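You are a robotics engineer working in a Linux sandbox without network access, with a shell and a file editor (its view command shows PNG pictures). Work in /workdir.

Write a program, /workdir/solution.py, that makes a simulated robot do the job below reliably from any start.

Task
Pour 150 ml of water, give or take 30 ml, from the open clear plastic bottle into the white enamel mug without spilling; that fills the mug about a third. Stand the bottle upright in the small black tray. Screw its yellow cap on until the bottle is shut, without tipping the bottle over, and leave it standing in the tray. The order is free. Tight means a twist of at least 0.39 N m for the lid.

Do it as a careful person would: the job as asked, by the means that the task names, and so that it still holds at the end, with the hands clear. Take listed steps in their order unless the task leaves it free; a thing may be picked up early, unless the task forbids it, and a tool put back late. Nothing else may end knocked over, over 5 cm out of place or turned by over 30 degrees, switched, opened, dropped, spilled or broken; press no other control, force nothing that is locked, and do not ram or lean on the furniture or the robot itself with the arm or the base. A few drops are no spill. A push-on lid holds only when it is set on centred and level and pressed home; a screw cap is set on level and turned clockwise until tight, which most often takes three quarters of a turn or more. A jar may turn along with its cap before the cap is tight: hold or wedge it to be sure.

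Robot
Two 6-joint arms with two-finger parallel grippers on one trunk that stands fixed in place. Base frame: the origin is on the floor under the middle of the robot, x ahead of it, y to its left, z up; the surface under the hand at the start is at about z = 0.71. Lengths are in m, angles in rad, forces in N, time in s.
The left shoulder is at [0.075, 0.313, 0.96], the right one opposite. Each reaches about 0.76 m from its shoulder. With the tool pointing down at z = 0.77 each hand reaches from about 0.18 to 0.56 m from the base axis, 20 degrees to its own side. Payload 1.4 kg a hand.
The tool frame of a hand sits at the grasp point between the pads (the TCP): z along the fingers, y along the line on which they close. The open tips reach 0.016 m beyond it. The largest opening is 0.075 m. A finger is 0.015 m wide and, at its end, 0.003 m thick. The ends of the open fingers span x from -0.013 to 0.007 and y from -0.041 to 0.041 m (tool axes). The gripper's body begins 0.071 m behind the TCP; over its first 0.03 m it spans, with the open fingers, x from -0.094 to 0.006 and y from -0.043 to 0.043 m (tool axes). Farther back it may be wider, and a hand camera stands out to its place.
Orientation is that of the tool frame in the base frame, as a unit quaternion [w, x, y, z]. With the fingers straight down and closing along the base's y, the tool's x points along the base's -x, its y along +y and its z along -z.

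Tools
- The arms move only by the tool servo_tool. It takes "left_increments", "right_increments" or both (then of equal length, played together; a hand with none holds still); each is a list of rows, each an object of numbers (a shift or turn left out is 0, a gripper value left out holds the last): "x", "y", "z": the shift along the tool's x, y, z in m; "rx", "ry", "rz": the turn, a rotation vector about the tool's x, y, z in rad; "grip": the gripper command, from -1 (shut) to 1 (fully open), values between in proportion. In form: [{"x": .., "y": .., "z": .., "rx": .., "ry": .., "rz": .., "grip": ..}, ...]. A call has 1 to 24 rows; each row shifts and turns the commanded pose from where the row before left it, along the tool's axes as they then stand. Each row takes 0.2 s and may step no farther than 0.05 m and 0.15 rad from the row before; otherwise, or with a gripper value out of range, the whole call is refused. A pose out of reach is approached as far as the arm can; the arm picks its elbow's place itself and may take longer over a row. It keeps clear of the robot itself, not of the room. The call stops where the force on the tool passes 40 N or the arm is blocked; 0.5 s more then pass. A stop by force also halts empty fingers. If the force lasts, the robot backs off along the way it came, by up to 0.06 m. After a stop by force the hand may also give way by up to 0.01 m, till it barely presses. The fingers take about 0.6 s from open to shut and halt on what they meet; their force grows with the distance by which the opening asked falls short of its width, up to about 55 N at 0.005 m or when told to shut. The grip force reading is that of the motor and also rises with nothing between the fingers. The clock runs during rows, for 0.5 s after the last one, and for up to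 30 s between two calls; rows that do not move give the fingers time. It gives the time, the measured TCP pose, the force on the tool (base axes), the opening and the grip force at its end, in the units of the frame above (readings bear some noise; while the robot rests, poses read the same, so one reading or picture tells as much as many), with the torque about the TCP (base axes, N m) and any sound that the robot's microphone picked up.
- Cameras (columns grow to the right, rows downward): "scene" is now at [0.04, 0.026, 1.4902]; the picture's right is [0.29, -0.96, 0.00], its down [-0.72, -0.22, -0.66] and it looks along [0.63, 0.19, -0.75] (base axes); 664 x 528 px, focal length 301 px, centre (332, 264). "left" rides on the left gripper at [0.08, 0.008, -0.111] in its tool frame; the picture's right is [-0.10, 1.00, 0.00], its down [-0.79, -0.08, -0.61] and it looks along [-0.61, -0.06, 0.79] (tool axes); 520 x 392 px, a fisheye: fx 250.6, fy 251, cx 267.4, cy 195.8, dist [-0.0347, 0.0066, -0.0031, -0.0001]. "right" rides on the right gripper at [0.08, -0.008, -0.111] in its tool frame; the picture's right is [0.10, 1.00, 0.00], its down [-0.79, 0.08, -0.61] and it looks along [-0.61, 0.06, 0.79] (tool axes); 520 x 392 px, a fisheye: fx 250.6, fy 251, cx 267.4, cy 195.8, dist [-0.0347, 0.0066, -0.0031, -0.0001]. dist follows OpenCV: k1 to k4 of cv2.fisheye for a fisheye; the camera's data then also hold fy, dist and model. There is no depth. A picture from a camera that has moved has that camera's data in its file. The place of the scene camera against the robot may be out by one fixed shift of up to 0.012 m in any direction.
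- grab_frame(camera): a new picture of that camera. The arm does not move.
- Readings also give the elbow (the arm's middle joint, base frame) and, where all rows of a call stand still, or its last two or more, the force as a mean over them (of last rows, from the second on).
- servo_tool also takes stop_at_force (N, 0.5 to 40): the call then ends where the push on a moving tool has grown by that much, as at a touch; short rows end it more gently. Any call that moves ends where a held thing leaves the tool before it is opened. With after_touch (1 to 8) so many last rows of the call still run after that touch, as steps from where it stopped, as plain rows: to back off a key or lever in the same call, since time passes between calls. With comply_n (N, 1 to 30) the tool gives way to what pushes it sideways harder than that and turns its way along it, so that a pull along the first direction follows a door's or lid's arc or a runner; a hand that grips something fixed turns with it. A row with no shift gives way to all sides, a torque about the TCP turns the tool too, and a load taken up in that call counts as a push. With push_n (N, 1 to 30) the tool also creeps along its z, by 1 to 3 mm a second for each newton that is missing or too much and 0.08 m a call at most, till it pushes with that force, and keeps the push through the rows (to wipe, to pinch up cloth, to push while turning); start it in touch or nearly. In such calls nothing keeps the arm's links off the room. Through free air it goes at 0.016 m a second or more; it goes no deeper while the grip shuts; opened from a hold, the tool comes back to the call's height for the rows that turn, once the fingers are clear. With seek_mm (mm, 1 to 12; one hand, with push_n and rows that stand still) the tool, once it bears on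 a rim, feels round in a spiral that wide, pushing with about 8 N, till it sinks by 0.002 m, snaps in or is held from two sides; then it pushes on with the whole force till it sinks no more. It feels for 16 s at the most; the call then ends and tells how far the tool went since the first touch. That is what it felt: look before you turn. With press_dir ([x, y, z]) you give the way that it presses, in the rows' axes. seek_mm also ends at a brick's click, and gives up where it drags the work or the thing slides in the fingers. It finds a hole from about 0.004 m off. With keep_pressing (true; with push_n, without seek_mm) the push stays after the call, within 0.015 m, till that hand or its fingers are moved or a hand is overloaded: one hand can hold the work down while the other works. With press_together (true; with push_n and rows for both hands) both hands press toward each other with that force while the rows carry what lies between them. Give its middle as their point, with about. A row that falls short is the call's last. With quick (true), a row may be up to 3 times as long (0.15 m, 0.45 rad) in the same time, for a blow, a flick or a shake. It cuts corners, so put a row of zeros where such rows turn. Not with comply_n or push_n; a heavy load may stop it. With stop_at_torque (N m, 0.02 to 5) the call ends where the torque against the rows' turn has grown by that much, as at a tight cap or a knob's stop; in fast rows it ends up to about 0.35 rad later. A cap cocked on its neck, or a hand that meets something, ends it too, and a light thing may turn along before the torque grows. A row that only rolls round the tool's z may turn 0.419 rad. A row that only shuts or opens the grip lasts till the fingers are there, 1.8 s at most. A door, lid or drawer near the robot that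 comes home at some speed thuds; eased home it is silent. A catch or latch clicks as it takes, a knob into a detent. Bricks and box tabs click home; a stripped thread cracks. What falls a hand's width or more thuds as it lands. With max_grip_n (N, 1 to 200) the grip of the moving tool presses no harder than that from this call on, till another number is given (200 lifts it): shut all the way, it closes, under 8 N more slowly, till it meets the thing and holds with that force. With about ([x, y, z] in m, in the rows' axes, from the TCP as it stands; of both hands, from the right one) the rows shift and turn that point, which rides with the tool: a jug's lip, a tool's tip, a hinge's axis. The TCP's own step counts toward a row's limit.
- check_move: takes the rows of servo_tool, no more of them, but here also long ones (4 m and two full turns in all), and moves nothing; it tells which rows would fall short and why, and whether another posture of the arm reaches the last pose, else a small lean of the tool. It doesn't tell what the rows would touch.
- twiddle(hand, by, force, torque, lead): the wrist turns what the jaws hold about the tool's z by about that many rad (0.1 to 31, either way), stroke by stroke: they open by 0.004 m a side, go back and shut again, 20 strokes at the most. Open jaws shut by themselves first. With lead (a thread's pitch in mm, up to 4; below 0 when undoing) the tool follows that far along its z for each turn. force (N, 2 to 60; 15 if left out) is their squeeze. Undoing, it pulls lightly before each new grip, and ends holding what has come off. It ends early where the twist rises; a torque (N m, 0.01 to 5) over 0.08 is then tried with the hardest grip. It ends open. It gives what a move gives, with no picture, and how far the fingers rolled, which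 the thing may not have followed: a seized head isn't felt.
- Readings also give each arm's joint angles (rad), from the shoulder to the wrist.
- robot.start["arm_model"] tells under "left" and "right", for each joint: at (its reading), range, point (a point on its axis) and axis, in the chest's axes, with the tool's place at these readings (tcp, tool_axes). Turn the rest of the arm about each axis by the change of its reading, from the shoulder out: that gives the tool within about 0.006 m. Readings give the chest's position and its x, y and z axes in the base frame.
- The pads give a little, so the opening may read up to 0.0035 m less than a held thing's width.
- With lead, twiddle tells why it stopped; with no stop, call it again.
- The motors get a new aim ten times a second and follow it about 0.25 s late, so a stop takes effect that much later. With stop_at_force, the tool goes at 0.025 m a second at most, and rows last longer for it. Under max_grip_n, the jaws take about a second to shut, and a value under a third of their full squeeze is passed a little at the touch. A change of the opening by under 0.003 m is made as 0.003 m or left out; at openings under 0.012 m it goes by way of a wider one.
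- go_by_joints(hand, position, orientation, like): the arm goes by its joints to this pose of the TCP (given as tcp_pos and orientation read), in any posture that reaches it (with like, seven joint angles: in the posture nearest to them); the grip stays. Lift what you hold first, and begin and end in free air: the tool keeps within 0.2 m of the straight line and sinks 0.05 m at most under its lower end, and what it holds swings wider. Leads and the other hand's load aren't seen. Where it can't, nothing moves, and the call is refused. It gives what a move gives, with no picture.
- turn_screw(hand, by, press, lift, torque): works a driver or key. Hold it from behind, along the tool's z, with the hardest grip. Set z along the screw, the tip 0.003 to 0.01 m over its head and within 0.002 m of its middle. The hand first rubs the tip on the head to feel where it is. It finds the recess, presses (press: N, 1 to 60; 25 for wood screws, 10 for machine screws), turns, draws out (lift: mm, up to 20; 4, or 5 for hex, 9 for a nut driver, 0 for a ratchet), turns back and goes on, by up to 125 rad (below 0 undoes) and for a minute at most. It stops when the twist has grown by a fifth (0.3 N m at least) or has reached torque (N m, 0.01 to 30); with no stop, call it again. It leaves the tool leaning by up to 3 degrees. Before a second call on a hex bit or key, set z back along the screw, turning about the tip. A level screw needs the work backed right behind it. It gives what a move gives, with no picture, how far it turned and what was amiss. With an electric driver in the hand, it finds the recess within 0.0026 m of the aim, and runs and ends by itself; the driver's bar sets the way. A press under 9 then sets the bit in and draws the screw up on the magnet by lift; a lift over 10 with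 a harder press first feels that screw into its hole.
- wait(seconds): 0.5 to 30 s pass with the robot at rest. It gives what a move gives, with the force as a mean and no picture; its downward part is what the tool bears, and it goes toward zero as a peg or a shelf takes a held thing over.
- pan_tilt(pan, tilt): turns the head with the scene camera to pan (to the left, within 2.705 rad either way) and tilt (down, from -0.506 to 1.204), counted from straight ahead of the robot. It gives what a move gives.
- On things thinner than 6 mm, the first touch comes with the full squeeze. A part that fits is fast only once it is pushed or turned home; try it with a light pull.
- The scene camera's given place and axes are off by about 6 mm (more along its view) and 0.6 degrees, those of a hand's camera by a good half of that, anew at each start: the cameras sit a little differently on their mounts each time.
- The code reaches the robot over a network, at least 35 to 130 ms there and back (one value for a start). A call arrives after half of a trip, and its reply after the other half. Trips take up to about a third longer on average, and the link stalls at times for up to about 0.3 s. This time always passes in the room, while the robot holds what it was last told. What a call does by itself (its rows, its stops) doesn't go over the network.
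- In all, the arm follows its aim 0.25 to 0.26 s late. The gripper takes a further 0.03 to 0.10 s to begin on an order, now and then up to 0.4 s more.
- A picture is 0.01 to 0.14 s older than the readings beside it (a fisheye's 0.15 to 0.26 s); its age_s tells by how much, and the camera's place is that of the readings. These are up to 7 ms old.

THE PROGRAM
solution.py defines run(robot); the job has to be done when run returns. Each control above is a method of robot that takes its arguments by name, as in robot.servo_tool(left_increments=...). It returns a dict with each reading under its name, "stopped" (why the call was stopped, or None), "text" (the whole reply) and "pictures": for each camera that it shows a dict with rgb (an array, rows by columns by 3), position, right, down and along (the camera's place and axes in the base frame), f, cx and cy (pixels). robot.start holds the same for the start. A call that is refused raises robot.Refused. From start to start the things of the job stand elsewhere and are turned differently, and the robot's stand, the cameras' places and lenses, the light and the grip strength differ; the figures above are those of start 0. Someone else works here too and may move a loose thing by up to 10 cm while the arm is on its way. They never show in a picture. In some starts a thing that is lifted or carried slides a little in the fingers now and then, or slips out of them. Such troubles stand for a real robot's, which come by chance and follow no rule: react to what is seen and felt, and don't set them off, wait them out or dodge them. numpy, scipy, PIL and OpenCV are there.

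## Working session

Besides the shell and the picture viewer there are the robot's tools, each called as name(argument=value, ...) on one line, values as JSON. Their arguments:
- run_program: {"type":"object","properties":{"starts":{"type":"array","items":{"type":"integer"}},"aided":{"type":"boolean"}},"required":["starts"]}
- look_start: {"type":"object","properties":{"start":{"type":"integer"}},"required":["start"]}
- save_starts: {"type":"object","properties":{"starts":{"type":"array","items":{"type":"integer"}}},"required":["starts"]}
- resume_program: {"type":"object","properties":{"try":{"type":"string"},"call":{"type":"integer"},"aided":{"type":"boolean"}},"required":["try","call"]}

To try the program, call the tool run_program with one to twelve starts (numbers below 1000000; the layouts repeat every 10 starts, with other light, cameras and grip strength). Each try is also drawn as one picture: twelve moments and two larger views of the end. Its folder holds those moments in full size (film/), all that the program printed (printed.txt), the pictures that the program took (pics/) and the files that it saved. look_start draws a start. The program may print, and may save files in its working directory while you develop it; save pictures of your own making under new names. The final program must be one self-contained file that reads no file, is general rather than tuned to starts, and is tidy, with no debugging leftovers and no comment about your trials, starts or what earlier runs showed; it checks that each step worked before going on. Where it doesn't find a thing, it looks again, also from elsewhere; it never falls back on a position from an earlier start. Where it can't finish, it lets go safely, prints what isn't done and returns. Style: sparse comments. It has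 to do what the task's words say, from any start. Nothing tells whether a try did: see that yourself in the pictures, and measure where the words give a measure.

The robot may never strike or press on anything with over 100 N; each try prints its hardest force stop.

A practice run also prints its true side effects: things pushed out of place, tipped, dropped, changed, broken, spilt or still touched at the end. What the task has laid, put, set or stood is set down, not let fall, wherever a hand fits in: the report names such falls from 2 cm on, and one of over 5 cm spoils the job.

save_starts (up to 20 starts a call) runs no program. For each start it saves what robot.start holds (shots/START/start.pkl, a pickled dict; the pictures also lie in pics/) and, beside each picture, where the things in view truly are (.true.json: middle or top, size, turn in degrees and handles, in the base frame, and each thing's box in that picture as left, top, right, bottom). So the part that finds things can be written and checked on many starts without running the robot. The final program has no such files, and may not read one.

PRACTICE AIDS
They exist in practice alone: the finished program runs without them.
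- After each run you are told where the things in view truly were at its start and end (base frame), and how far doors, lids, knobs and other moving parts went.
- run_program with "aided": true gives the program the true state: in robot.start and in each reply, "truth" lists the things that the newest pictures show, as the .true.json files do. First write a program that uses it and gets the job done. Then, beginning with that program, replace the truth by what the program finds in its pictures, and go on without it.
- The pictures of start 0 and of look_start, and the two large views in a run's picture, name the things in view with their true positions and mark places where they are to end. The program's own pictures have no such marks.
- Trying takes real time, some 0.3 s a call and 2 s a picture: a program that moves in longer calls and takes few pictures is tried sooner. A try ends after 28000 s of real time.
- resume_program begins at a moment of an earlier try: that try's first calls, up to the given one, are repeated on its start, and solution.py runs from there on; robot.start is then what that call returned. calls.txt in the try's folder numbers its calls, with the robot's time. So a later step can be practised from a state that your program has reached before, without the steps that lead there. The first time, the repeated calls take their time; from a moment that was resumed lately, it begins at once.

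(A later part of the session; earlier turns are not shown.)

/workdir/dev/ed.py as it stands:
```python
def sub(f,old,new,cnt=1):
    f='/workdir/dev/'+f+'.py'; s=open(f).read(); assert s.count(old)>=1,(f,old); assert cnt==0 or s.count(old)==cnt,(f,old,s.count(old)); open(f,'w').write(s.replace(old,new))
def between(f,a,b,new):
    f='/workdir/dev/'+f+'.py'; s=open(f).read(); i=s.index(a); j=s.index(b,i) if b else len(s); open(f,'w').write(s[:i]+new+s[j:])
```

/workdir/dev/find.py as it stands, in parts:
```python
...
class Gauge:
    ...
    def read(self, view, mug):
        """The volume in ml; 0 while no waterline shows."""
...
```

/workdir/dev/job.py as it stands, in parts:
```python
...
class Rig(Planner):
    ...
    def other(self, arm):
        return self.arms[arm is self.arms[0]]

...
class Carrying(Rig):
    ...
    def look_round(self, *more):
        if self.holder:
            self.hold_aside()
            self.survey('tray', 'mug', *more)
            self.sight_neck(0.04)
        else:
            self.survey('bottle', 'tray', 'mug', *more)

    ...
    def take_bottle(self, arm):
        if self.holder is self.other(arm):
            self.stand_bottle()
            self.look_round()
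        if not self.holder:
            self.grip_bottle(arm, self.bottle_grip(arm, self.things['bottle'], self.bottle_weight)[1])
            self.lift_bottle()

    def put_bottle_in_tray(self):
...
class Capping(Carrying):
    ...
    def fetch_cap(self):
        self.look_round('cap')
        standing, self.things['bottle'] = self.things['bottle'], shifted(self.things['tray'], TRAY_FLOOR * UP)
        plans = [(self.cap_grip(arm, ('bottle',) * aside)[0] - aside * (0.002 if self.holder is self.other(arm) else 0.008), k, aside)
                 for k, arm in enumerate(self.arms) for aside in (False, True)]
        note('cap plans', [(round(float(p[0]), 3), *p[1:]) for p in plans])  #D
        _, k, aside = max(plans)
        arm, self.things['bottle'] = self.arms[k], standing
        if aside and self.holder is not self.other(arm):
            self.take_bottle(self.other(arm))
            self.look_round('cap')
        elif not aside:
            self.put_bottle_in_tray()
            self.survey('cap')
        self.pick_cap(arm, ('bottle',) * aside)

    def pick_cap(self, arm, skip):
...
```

```bash
cd /workdir; python3 - <<'EOF'
exec(open('/workdir/dev/ed.py').read())
between('job','        if aside and self.holder is not self.other(arm):','        self.pick_cap(arm','''        if not aside or self.holder is not self.other(arm):
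            self.put_bottle_in_tray()
            if aside:
                self.take_bottle(self.other(arm))
            self.look_round('cap')
''')
EOF
cat dev/final.py; sed -n 1,47p dev/base.py; sed -n 50,100p dev/find.py; sed -n 60,80p dev/cam.py
```

```text
import ast, re
parts = 'base dims cam vis find arm room job'.split()
src = ''.join(open(f'/workdir/dev/{p}.py').read() for p in parts)
src = '\n'.join(l for l in src.split('\n') if not l.rstrip().endswith('#D'))
src = re.sub(r'\n{4,}', '\n\n\n', src).strip() + '\n'
ast.parse(src)
open('/workdir/solution.py', 'w').write(src)
print(len(src.split('\n')), 'lines')
import copy
import time  #D
import cv2
import numpy as np
from scipy import ndimage
from scipy.spatial.transform import Rotation

UP = np.array([0.0, 0.0, 1.0])
DEG = np.pi / 180
LEVEL_TOOL = np.array([[0.0, 0.0, 1.0], [0.0, 1.0, 0.0], [-1.0, 0.0, 0.0]])

SHOULDER, UPPER_ARM, FOREARM, WRIST = 0.02, 0.264, (0.245, 0.06), 0.074
HAND = np.array([0.044, 0.0, 0.1663])
JOINT_LOW = np.array([-2.5, -1.536, 0.035, -1.536, -1.536, -2.059])
JOINT_HIGH = np.array([2.5, 2.059, 3.054, 1.536, 1.536, 2.059])


def unit(v):
    v = np.asarray(v, float)
    return v / np.linalg.norm(v, axis=-1, keepdims=True)


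def turn(vector):
    return Rotation.from_rotvec(vector).as_matrix()


def turn_vector(matrix):
    return Rotation.from_matrix(matrix).as_rotvec()


def heading(angle):
    return np.stack([np.cos(angle), np.sin(angle), 0.0 * angle], -1)


def pose(position, axes=np.eye(3)):
    t = np.eye(4)
    t[:3, :3], t[:3, 3] = axes, position
    return t


def apply(t, points):
    return np.asarray(points) @ t[:3, :3].T + t[:3, 3]


def inverse(t):
    return pose(-t[:3, :3].T @ t[:3, 3], t[:3, :3].T)



def scan_for_tray(view, last):
    spots = bench_spots(view, 0.007)
    yaws = np.arange(0, 180, 10) * DEG
    scores = np.array([tray_scores(view, places_at(spots, np.full(len(spots), yaw))) for yaw in yaws]) * favour(spots, last)
    i, k = np.unravel_index(scores.argmax(), scores.shape)
    near = grid(spaced(0.012, 9), spaced(0.012, 9), [0.0], spaced(0.2, 9)) + np.r_[spots[k], yaws[i]]
    fine = tray_scores(view, places_at(near[:, :3], near[:, 3]))
    best = np.average(near, axis=0, weights=np.exp(30 * fine))
    place = pose(best[:3], turn(best[3] * UP))
    scanned(view, 'tray', place, scores[i, k], fine.max(), (spots, scores))  #D
    return place if scores[i, k] > 0.26 else None


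class Gauge:
    """Reads the water in the mug: under water its far wall looks bluer than it did when empty."""
    HEIGHTS = np.arange(MUG_FLOOR - 0.004, 0.07, 0.0005)

    def __init__(self, view, mug):
        self.empty = self.far_wall(view, mug)

    def far_wall(self, view, mug):
        mug = facing(mug, view.eye)
        eye = apply(inverse(mug), view.eye)
        points = MUG_BORE * heading(spaced(1.0, 41, np.pi)) + self.HEIGHTS[:, None, None] * UP
        at_rim = points + (eye - points) * (MUG_HEIGHT - points[..., 2:]) / (eye[2] - points[..., 2:])
        seen = (np.hypot(at_rim[..., 0], at_rim[..., 1]) < MUG_RIM - 0.006) | (at_rim[..., 0] < 0)
        rgb = view.sample(cv2.GaussianBlur(view.rgb.astype(np.float32), (0, 0), 0.7), view.project(apply(mug, points)))
        return np.ma.array(np.log((rgb[..., 2] + 10) / (rgb[..., 0] + 10)), mask=~seen)

    def read(self, view, mug):
        """The volume in ml; 0 while no waterline shows."""
        change = self.far_wall(view, mug) - self.empty
        rows = change.count(1) >= 6
        heights, profile = self.HEIGHTS[rows], np.ma.median(change[rows], axis=1).filled(0)
        below = np.array([np.median(profile[max(k - 16, 0):k - 3]) for k in range(5, len(profile) - 10)])
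        above = np.array([np.median(profile[k + 3:k + 16]) for k in range(5, len(profile) - 10)])
        smooth = -np.gradient(ndimage.gaussian_filter1d(profile, 3, mode='nearest'))[5:-10]
        k = np.argmax(smooth * (below - above).clip(0))
        gauged(view, profile, heights, heights[k + 5], below[k] - above[k])  #D
        if below[k] - above[k] < 0.03:
            return 0.0
        return max(0.0, 1e6 * np.pi * MUG_BORE ** 2 * (heights[k + 5] - MUG_FLOOR))
    def on_level(self, pixels, height):
        d = self.rays(pixels)
        return self.eye + d * (height - self.eye[2]) / np.minimum(d[..., 2:], -1e-3)

    def sample(self, image, pixels):
        p = np.asarray(pixels, np.float32).reshape(-1, 2)
        pad = -len(p) % 1024
        grid = np.concatenate([p, np.zeros((pad, 2), np.float32)]).reshape(-1, 1024, 2)
        out = cv2.remap(image, grid, None, cv2.INTER_LINEAR, borderMode=cv2.BORDER_REPLICATE)
        return out.reshape(-1, *image.shape[2:])[:len(p)].reshape(*np.shape(pixels)[:-1], *image.shape[2:])


def circle(radius, height, count=48):
    a = np.arange(count) * 2 * np.pi / count
    return np.stack([radius * np.cos(a), radius * np.sin(a), np.full(count, float(height))], -1)
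```

```bash
cd /workdir && cat dev/final.py && python3 dev/final.py && wc -l solution.py && sed -n 1,420p solution.py
```

```text
import ast, re
parts = 'base dims cam vis find arm room job'.split()
src = ''.join(open(f'/workdir/dev/{p}.py').read() for p in parts)
src = '\n'.join(l for l in src.split('\n') if not l.rstrip().endswith('#D'))
src = re.sub(r'\n{4,}', '\n\n\n', src).strip() + '\n'
ast.parse(src)
open('/workdir/solution.py', 'w').write(src)
print(len(src.split('\n')), 'lines')
1493 lines
1492 solution.py
import copy
import cv2
import numpy as np
from scipy import ndimage
from scipy.spatial.transform import Rotation

UP = np.array([0.0, 0.0, 1.0])
DEG = np.pi / 180
LEVEL_TOOL = np.array([[0.0, 0.0, 1.0], [0.0, 1.0, 0.0], [-1.0, 0.0, 0.0]])

SHOULDER, UPPER_ARM, FOREARM, WRIST = 0.02, 0.264, (0.245, 0.06), 0.074
HAND = np.array([0.044, 0.0, 0.1663])
JOINT_LOW = np.array([-2.5, -1.536, 0.035, -1.536, -1.536, -2.059])
JOINT_HIGH = np.array([2.5, 2.059, 3.054, 1.536, 1.536, 2.059])


def unit(v):
    v = np.asarray(v, float)
    return v / np.linalg.norm(v, axis=-1, keepdims=True)


def turn(vector):
    return Rotation.from_rotvec(vector).as_matrix()


def turn_vector(matrix):
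    return Rotation.from_matrix(matrix).as_rotvec()


def heading(angle):
    return np.stack([np.cos(angle), np.sin(angle), 0.0 * angle], -1)


def pose(position, axes=np.eye(3)):
    t = np.eye(4)
    t[:3, :3], t[:3, 3] = axes, position
    return t


def apply(t, points):
    return np.asarray(points) @ t[:3, :3].T + t[:3, 3]


def inverse(t):
    return pose(-t[:3, :3].T @ t[:3, 3], t[:3, :3].T)


def shifted(t, shift):
    return pose(t[:3, 3] + shift, t[:3, :3])


def turned_about(t, point, vector):
    r = turn(vector)
    return pose(point + r @ (t[:3, 3] - point), r @ t[:3, :3])


def tool_axes(yaw, pitch, roll=0.0):
    return turn(yaw * UP) @ turn([0, pitch, 0]) @ turn([roll, 0, 0]) @ LEVEL_TOOL


def blend(a, b, s):
    r = a[:3, :3] @ turn(s * turn_vector(a[:3, :3].T @ b[:3, :3]))
    return pose((1 - s) * a[:3, 3] + s * b[:3, 3], r)


def joints_for(base, t):
    w = t[:3, 3] - t[:3, :3] @ HAND - base
    yaw = np.arctan2(w[1], w[0])
    m = turn(-yaw * UP) @ t[:3, :3] @ LEVEL_TOOL.T
    pitch, swing, roll = np.arctan2(-m[2, 0], m[0, 0]), np.arcsin(np.clip(m[1, 0], -1, 1)), np.arctan2(-m[1, 2], m[1, 1])
    out, up = np.hypot(w[0], w[1]) - SHOULDER - WRIST * np.cos(pitch), w[2] + WRIST * np.sin(pitch)
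    span, fore = np.hypot(out, up), np.hypot(*FOREARM)
    slack = UPPER_ARM + fore - span
    span = np.clip(span, 0.02, UPPER_ARM + fore)
    at_shoulder = np.arccos(np.clip((UPPER_ARM ** 2 + span ** 2 - fore ** 2) / (2 * UPPER_ARM * span), -1, 1))
    at_elbow = np.arccos(np.clip((UPPER_ARM ** 2 + fore ** 2 - span ** 2) / (2 * UPPER_ARM * fore), -1, 1))
    lean = np.arctan2(out, up) - at_shoulder
    elbow = np.pi - at_elbow + np.arctan2(FOREARM[1], FOREARM[0])
    q = np.array([yaw, lean, elbow, pitch - (lean + elbow - np.pi / 2), swing, roll])
    return q, min(slack, 0.1 * np.min(q - JOINT_LOW), 0.1 * np.min(JOINT_HIGH - q))


def chain(base, q):
    t = pose(base, turn(q[0] * UP)) @ pose([SHOULDER, 0, 0], turn([0, q[1], 0]))
    frames = [t]
    for offset, vector in (([0, 0, UPPER_ARM], [0, q[2] - np.pi / 2, 0]), ([FOREARM[0], 0, FOREARM[1]], [0, q[3], 0]),
                           ([WRIST, 0, 0], [0, 0, q[4]]), ([0, 0, 0], [q[5], 0, 0])):
        t = t @ pose(offset, turn(vector))
        frames.append(t)
    frames.append(t @ pose(LEVEL_TOOL @ HAND, LEVEL_TOOL))
    return frames

TABLE = 0.71
BOTTLE_RADIUS, BOTTLE_HEIGHT, LABEL_FOOT, LABEL_LINE, SQUEEZED = 0.0327, 0.213, 0.0618, 0.1108, 0.961
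RING_RADIUS, RING_HEIGHT, RING_HALF = 0.0153, 0.1987, (0.0006, 0.0022)
MUG_RIM, RIM_HALF, MUG_WALL, MUG_HEIGHT = 0.043, 0.0016, 0.0406, 0.08
MUG_BORE, MUG_FLOOR = 0.0393, 0.003
CAP_RADIUS, CAP_TOP, CAP_HEIGHT, CAP_SEAT = 0.0158, 0.0152, 0.0127, 0.205
TRAY_HALF, TRAY_HEIGHT, TRAY_WALL, TRAY_FLOOR = (0.075, 0.065), 0.03, 0.0035, 0.0035
FINGER_EDGES = (((0.003, 0.0375, 0.0148), (-0.004, 0.0375, 0.0148)),
                ((-0.008, 0.0376, 0.0124), (-0.037, 0.0401, -0.0112)),
                ((0.005, 0.0417, 0.0128), (0.005, 0.045, -0.0052)))


class View:
    def __init__(self, picture, place=None):
        self.rgb = picture['rgb']
        axes = np.array([picture['right'], picture['down'], picture['along']], float).T
        self.place = pose(picture['position'], Rotation.from_matrix(axes).as_matrix()) if place is None else place
        self.focal = np.array([picture['f'], picture.get('fy', picture['f'])], float)
        self.centre = np.array([picture['cx'], picture['cy']], float) - 0.5
        self.dist = np.array(picture['dist'], float) if picture.get('model') == 'fisheye' else None
        self.cache, self.clear = {}, np.ones(self.rgb.shape[:2], np.float32)

    def within(self, frame):
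        view = copy.copy(self)
        view.place = inverse(frame) @ self.place
        return view

    def without(self, balls):
        """The same view, with what these balls hide marked as unknown."""
        view = copy.copy(self)
        view.clear = self.clear.copy()
        for ball in balls[(balls[:, :3] - self.eye) @ self.place[:3, 2] > 0.05]:
            radius = ball[3] * self.focal[0] / np.linalg.norm(ball[:3] - self.eye)
            cv2.circle(view.clear, self.project(ball[:3]).round().astype(int).tolist(), int(radius + 1), 0.0, -1)
        return view

    def maps(self, blur):
        if blur not in self.cache:
            self.cache[blur] = colour_maps(self.rgb, blur)
        return self.cache[blur]

    def inside(self, pixels, margin=2):
        return ((pixels > margin) & (pixels < np.array(self.rgb.shape[1::-1]) - 1 - margin)).all(-1)

    @property
    def eye(self):
        return self.place[:3, 3]

    def bend(self, angle):
        a2 = angle * angle
        return angle * (1 + a2 * (self.dist[0] + a2 * (self.dist[1] + a2 * (self.dist[2] + a2 * self.dist[3]))))

    def project(self, points):
        p = (np.asarray(points) - self.eye) @ self.place[:3, :3]
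        if self.dist is None:
            return p[..., :2] / np.maximum(p[..., 2:], 1e-3) * self.focal + self.centre
        r = np.maximum(np.linalg.norm(p[..., :2], axis=-1, keepdims=True), 1e-9)
        return p[..., :2] / r * self.bend(np.minimum(np.arctan2(r, p[..., 2:]), 1.6)) * self.focal + self.centre

    def rays(self, pixels):
        m = (np.asarray(pixels, float) - self.centre) / self.focal
        if self.dist is None:
            return unit(np.concatenate([m, np.ones_like(m[..., :1])], -1)) @ self.place[:3, :3].T
        r = np.maximum(np.linalg.norm(m, axis=-1, keepdims=True), 1e-9)
        angle = r.copy()
        for _ in range(8):
            angle = angle + r - self.bend(angle)
        return np.concatenate([m / r * np.sin(angle), np.cos(angle)], -1) @ self.place[:3, :3].T

    def on_level(self, pixels, height):
        d = self.rays(pixels)
        return self.eye + d * (height - self.eye[2]) / np.minimum(d[..., 2:], -1e-3)

    def sample(self, image, pixels):
        p = np.asarray(pixels, np.float32).reshape(-1, 2)
        pad = -len(p) % 1024
        grid = np.concatenate([p, np.zeros((pad, 2), np.float32)]).reshape(-1, 1024, 2)
        out = cv2.remap(image, grid, None, cv2.INTER_LINEAR, borderMode=cv2.BORDER_REPLICATE)
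        return out.reshape(-1, *image.shape[2:])[:len(p)].reshape(*np.shape(pixels)[:-1], *image.shape[2:])


def circle(radius, height, count=48):
    a = np.arange(count) * 2 * np.pi / count
    return np.stack([radius * np.cos(a), radius * np.sin(a), np.full(count, float(height))], -1)


LIGHT, GREEN, YELLOW, BLUE = range(4)


def colour_maps(rgb, blur):
    r, g, b = cv2.split(cv2.GaussianBlur(rgb.astype(np.float32), (0, 0), blur))
    grey = (r + g + b) / 3
    return cv2.merge([grey, g - np.maximum(r, b), np.minimum(r, g) - b, b - (r + g) / 2])


class Outline:
    """Edges of a thing in its own frame. Cues {colour map: step}: going outward, one of them falls by about its step."""

    def __init__(self):
        self.rows, self.groups = [], 0

    def add(self, points, tangents, outward, cues, pad=0.0, joins=False):
        self.groups += not joins
        gains = [1 / cues.get(colour, np.inf) for colour in range(4)]
        for p, t, o, w in zip(*np.broadcast_arrays(points, tangents, outward), np.broadcast_to(pad, len(points))):
            self.rows.append([*p, *t, *o, w, self.groups - 1, *gains])
        return self

    def arc(self, radius, height, angles, lift, cues, joins=False):
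        out = heading(angles)
        return self.add(radius * out + height * UP, np.cross(UP, out), lift * UP, cues, joins=joins)

    def band(self, radius, height, angles, eye, half, sides, cues, joins=False):
        """A thin hoop, `half` being half its thickness and half its height; side 1 is its outer edge in the picture."""
        out = heading(angles)
        points, tangents = radius * out + height * UP, np.cross(UP, out)
        across = unit(np.cross(tangents, eye - points)) * (1 if eye[2] > height else -1)
        pad = np.hypot(half[0] * (across * out).sum(1), half[1] * across[:, 2])
        for k, side in enumerate(sides):
            self.add(points, tangents, side * across, cues, pad, joins or k > 0)
        return self

    def flanks(self, radius, heights, eye, cues, joins=False):
        a = np.arccos(min(radius / np.hypot(*eye[:2]), 0.9))
        for s in (1, -1):
            self.add(radius * heading(s * a) + np.outer(heights, UP), UP, heading(s * a), cues, joins=joins or s < 0)
        return self

    def trace(self, view, places):
        e = np.array(self.rows)
        axes = np.swapaxes(places[..., :3, :3], -1, -2)
        points = e[:, :3] @ axes + places[..., None, :3, 3]
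        pixels = view.project(points)
        along = view.project(points + 1e-3 * e[:, 3:6] @ axes) - pixels
        outward = view.project(points + 1e-3 * e[:, 6:9] @ axes) - pixels
        normals = unit(along[..., ::-1] * [1, -1] + 1e-9)
        normals *= np.where((normals * outward).sum(-1, keepdims=True) < 0, -1, 1)
        pad = e[:, 9] * view.focal[0] / np.linalg.norm(points - view.eye, axis=-1)
        return pixels + normals * np.where(pad > 0, np.hypot(pad, 0.8), 0)[..., None], normals

    def contrast(self, view, pixels, normals, blur, slide=0.0):
        gains = np.array(self.rows)[:, 11:]
        maps, at = view.maps(blur), pixels + slide * normals
        fall = view.sample(maps, at - 1.3 * blur * normals) - view.sample(maps, at + 1.3 * blur * normals)
        light = view.sample(view.maps(2.5), pixels)[..., LIGHT] + 20
        return np.where(gains == 0, -np.inf, fall * gains).max(-1) / light * view.inside(at)

    def group_means(self, values, clear=1.0):
        member = np.array(self.rows)[:, 10, None] == np.arange(self.groups)
        return (values * clear) @ member / np.maximum((np.ones_like(values) * clear) @ member, 0.4 * member.sum(0))

    def score(self, view, places, blur):
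        pixels, normals = self.trace(view, places)
        means = self.group_means(np.tanh(self.contrast(view, pixels, normals, blur)), view.sample(view.clear, pixels))
        return np.exp(np.log(np.maximum(means, 0.02)).mean(-1))


def spaced(half_angle, count, middle=0.0):
    return middle + np.linspace(-half_angle, half_angle, count)


def around(count):
    return (np.arange(count) + 0.5) * 2 * np.pi / count


def ring_outline(eye, n):
    o = Outline().band(RING_RADIUS, RING_HEIGHT, spaced(1.25, n // 2), eye, RING_HALF, (1, -1), {YELLOW: 0.18})
    slope = np.arctan2(eye[2] - RING_HEIGHT, np.hypot(*eye[:2]))
    if abs(slope) < 0.34:
        return o.flanks(RING_RADIUS + RING_HALF[0], RING_HEIGHT + spaced(0.0008, n // 6 + 1), eye, {YELLOW: 0.13}, joins=True)
    ends = np.linspace(1.3, np.interp(slope, [0.8, 1.2], [1.9, 3.0]), n // 4)
    return o.band(RING_RADIUS, RING_HEIGHT, np.r_[ends, -ends], eye, RING_HALF, (1,), {YELLOW: 0.13}, joins=True)


def label_outline(eye, n, o=None):
    near = spaced(np.arccos(min(BOTTLE_RADIUS / np.hypot(*eye[:2]), 0.9)) - 0.3, n)
    o = (o or Outline()).arc(BOTTLE_RADIUS, LABEL_FOOT, near, -1, {GREEN: 0.12, LIGHT: -0.45})
    o.band(BOTTLE_RADIUS, LABEL_LINE, near, eye, (0, 0.0007), (1 if eye[2] > LABEL_LINE else -1,), {GREEN: 0.1, LIGHT: -0.25})
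    heights = np.linspace(LABEL_FOOT + 0.002, LABEL_LINE - 0.004, n // 2)
    return o.flanks(BOTTLE_RADIUS, heights, eye, {LIGHT: 0.25, BLUE: 0.06, GREEN: 0.12})


def squeezed_outline(eye, n):
    o = label_outline(eye, n)
    for row in o.rows:
        row[1] *= SQUEEZED
    return o


def bottle_outline(eye, n):
    return label_outline(eye, n, ring_outline(eye, n))


def mug_outline(eye, n):
    rim = MUG_RIM, MUG_HEIGHT - RIM_HALF
    o = Outline().band(*rim, around(n), eye, (RIM_HALF, RIM_HALF), (-1,), {LIGHT: -0.25})
    o.band(*rim, spaced(1.0, n // 2), eye, (RIM_HALF, RIM_HALF), (1,), {LIGHT: -0.25}, joins=True)
    o.band(*rim, around(n), eye, (RIM_HALF, RIM_HALF), (1, -1), {BLUE: 0.04})
    return o.flanks(MUG_WALL, np.linspace(0.02, 0.055, n // 4 + 1), eye, {LIGHT: 0.2})


def cap_outline(eye, n, foot=0.0):
    top = foot + CAP_HEIGHT
    o = Outline().flanks(CAP_RADIUS, np.linspace(foot + 0.003, top - 0.004, n // 4 + 1), eye, {YELLOW: 0.17})
    if foot:
        o.band(RING_RADIUS, RING_HEIGHT, spaced(1.1, n // 2), eye, RING_HALF, (1,), {YELLOW: 0.18})
    else:
        o.arc(CAP_RADIUS, 0, spaced(1.1, n // 2, 0 if eye[2] > 0 else np.pi), -1, {YELLOW: 0.25})
    o.arc(CAP_TOP, top, spaced(1.1, n // 2, np.pi if eye[2] > top else 0), 1, {YELLOW: 0.2})
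    if 0 < eye[2] - top < 0.5 * np.hypot(*eye[:2]):
        o.arc(CAP_TOP, top, spaced(0.9, n // 3), 1, {YELLOW: 0.3, LIGHT: -0.4}, joins=True)
    return o


def capped_ring_outline(eye, n):
    return cap_outline(eye, n, CAP_SEAT)


def capped_bottle_outline(eye, n):
    return label_outline(eye, n, capped_ring_outline(eye, n))


def finger_outline(eye, n):
    o = Outline()
    for mirror in ([1, 1, 1], [1, -1, 1]):
        for (a, b), side, joins in zip(np.array(FINGER_EDGES) * mirror, (-1, -1, 1), (False, True, False)):
            o.add(np.linspace(a, b, n // 2), unit(b - a), [0, side * mirror[1], 0], {LIGHT: -0.3}, joins=joins)
    return o


def facing(place, eye):
    local = apply(inverse(place), eye)
    return place @ pose([0, 0, 0], turn(np.arctan2(local[1], local[0]) * UP))


def outline_at(shape, place, eye, n):
    if shape is not finger_outline:
        place = facing(place, eye)
    return shape(apply(inverse(place), eye), n), place


def displaced(place, middle, x):
    turns, places = turn(x[:, 3:]), np.tile(np.eye(4), (len(x), 1, 1))
    places[:, :3, :3], places[:, :3, 3] = turns @ place[:3, :3], middle + x[:, :3] + turns @ (place[:3, 3] - middle)
    return places


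def refine(view, shape, guess, middle, x, limits, reaches):
    """Draws the outline onto the picture's edges from each offset x (shift, turn about middle) of guess."""
    first = displaced(guess, middle, x[:1])[0]
    outline, faced = outline_at(shape, first, view.eye, 24)
    start = guess @ inverse(first) @ faced
    for reach in reaches:
        pixels, normals = outline.trace(view, displaced(start, middle, x))
        steps = np.linspace(-reach, reach, 21)[:, None, None]
        contrast = outline.contrast(view, pixels, normals, 0.7 if reach < 4 else 1.2, steps[..., None])
        peak = (contrast * np.exp(-0.3 * (steps / reach) ** 2)).argmax(0)
        top = np.take_along_axis(contrast, peak[None], 0)[0]
        lobe = np.maximum(contrast - 0.75 * top, 0) * (np.abs(steps - steps[peak, 0, 0]) <= 1.5) + 1e-9
        misfit = offsets = (lobe * steps).sum(0) / lobe.sum(0)
        clear = view.sample(view.clear, pixels)
        weight = np.clip(1.4 * top - 0.4, 0, 1) * (peak > 0) * (peak < len(steps) - 1) * clear
        slopes = np.stack([((outline.trace(view, displaced(start, middle, x + d))[0] - pixels) * normals).sum(-1) / 1e-4
                           for d in np.eye(6) * 1e-4], -1)
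        for soft in max(0.25 * reach, 0.5) * np.array([3, 2, 1, 1, 1, 1]):
            weighted = np.swapaxes(slopes, 1, 2) * (2 * weight ** 2 / (1 + (misfit / soft) ** 2))[:, None]
            step = np.linalg.solve(weighted @ slopes + np.diag(limits ** -2), weighted @ offsets[..., None] - (x / limits ** 2)[..., None])
            misfit = offsets - (slopes @ step)[..., 0]
        x = x + step[..., 0]
    return x, outline.group_means(weight * (np.abs(misfit) < 1.0), clear)


def upright_scores(view, shape, spots, blur):
    """How well the outline fits the picture when the thing stands at each of the spots."""
    eyes, scores = view.eye - spots, np.zeros(len(spots))
    places = places_at(spots, np.arctan2(eyes[:, 1], eyes[:, 0]))
    slopes = np.round(np.arctan2(eyes[:, 2], np.hypot(eyes[:, 0], eyes[:, 1])) / 0.2)
    for slope in np.unique(slopes):
        alike = np.flatnonzero(slopes == slope)
        outline = outline_at(shape, places[alike[len(alike) // 2]], view.eye, 10)[0]
        for part in np.array_split(alike, len(alike) // 2000 + 1):
            scores[part] = outline.score(view, places[part], blur)
    return scores


def paleness(view, spots, radius, heights):
    """How much whiter than the bench the near face of a cylinder at each spot looks."""
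    toward = np.arctan2(view.eye[1] - spots[:, 1], view.eye[0] - spots[:, 0])
    face = spots[:, None, None] + radius * heading(toward[:, None, None] + spaced(0.9, 5)[:, None]) + np.outer(heights, UP)
    white = view.rgb.min(2).astype(np.float32)
    return np.percentile(view.sample(white, view.project(face)), 65, axis=(1, 2)) / np.median(view.sample(white, view.project(spots)))


def tray_scores(view, places):
    """How well four even, dark walls stand out from the ground beside them."""
    grey = np.log(cv2.erode(view.maps(0.5)[..., LIGHT], np.ones((3, 3))) + 10)
    sides = []
    for k in range(4):
        out, along = heading(k * np.pi / 2), heading((k + 1) * np.pi / 2)
        wall = np.outer(spaced(TRAY_HALF[1 - k % 2] - 0.018, 7), along) + (TRAY_HALF[k % 2] - TRAY_WALL / 2) * out
        foot, rim, beyond = (view.project((wall + shift) @ np.swapaxes(places[:, :3, :3], 1, 2) + places[:, None, :3, 3])
                             for shift in (0, TRAY_HEIGHT * UP, 0.013 * out))
        normal = unit((foot[:, -1:] - foot[:, :1])[..., ::-1] * [1, -1])
        normal = normal * np.sign(((beyond - foot) * normal).sum(-1, keepdims=True))
        reach = np.abs(((rim - foot) * normal).sum(-1)) / 2 + np.linalg.norm(beyond - foot, axis=-1)
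        across = (foot + rim) / 2 + np.multiply.outer([-1, 0, 1], normal * reach[..., None])
        sides.append([*view.sample(grey, across), (view.sample(view.clear, across) * view.inside(across)).min(0)])
    inner, wall, outer, clear = np.transpose(sides, (1, 2, 0, 3))
    darker = (np.tanh((np.minimum(inner + 0.05, outer) - wall) / 0.3) * clear).sum(2) / np.maximum(clear.sum(2), 2.8)
    pairs = clear[..., 1:] * clear[..., :-1]
    uneven = (np.minimum(np.abs(np.diff([wall, outer])), 0.4).sum(0) * pairs).sum((1, 2)) / np.maximum(pairs.sum((1, 2)), 1)
    return (np.exp(np.log(np.maximum(darker + 0.1, 0.02)).mean(1)) - 0.1) * np.exp(-2 * uneven)


def places_at(spots, yaws):
    places = np.tile(np.eye(4), (len(spots), 1, 1))
    places[:, :3, :3], places[:, :3, 3] = turn(np.outer(yaws, UP)), spots
    return places


def grid(*ranges):
    return np.stack(np.meshgrid(*ranges, indexing='ij'), -1).reshape(-1, len(ranges))


def locate(view, shape, guess, spread, lean, pivot=0.0):
    """Looks for the thing within spread (m) and lean (rad) of guess; gives its place and how well each part is seen."""
    random = np.random.default_rng(0)
    outline, start = outline_at(shape, guess, view.eye, 12)
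```

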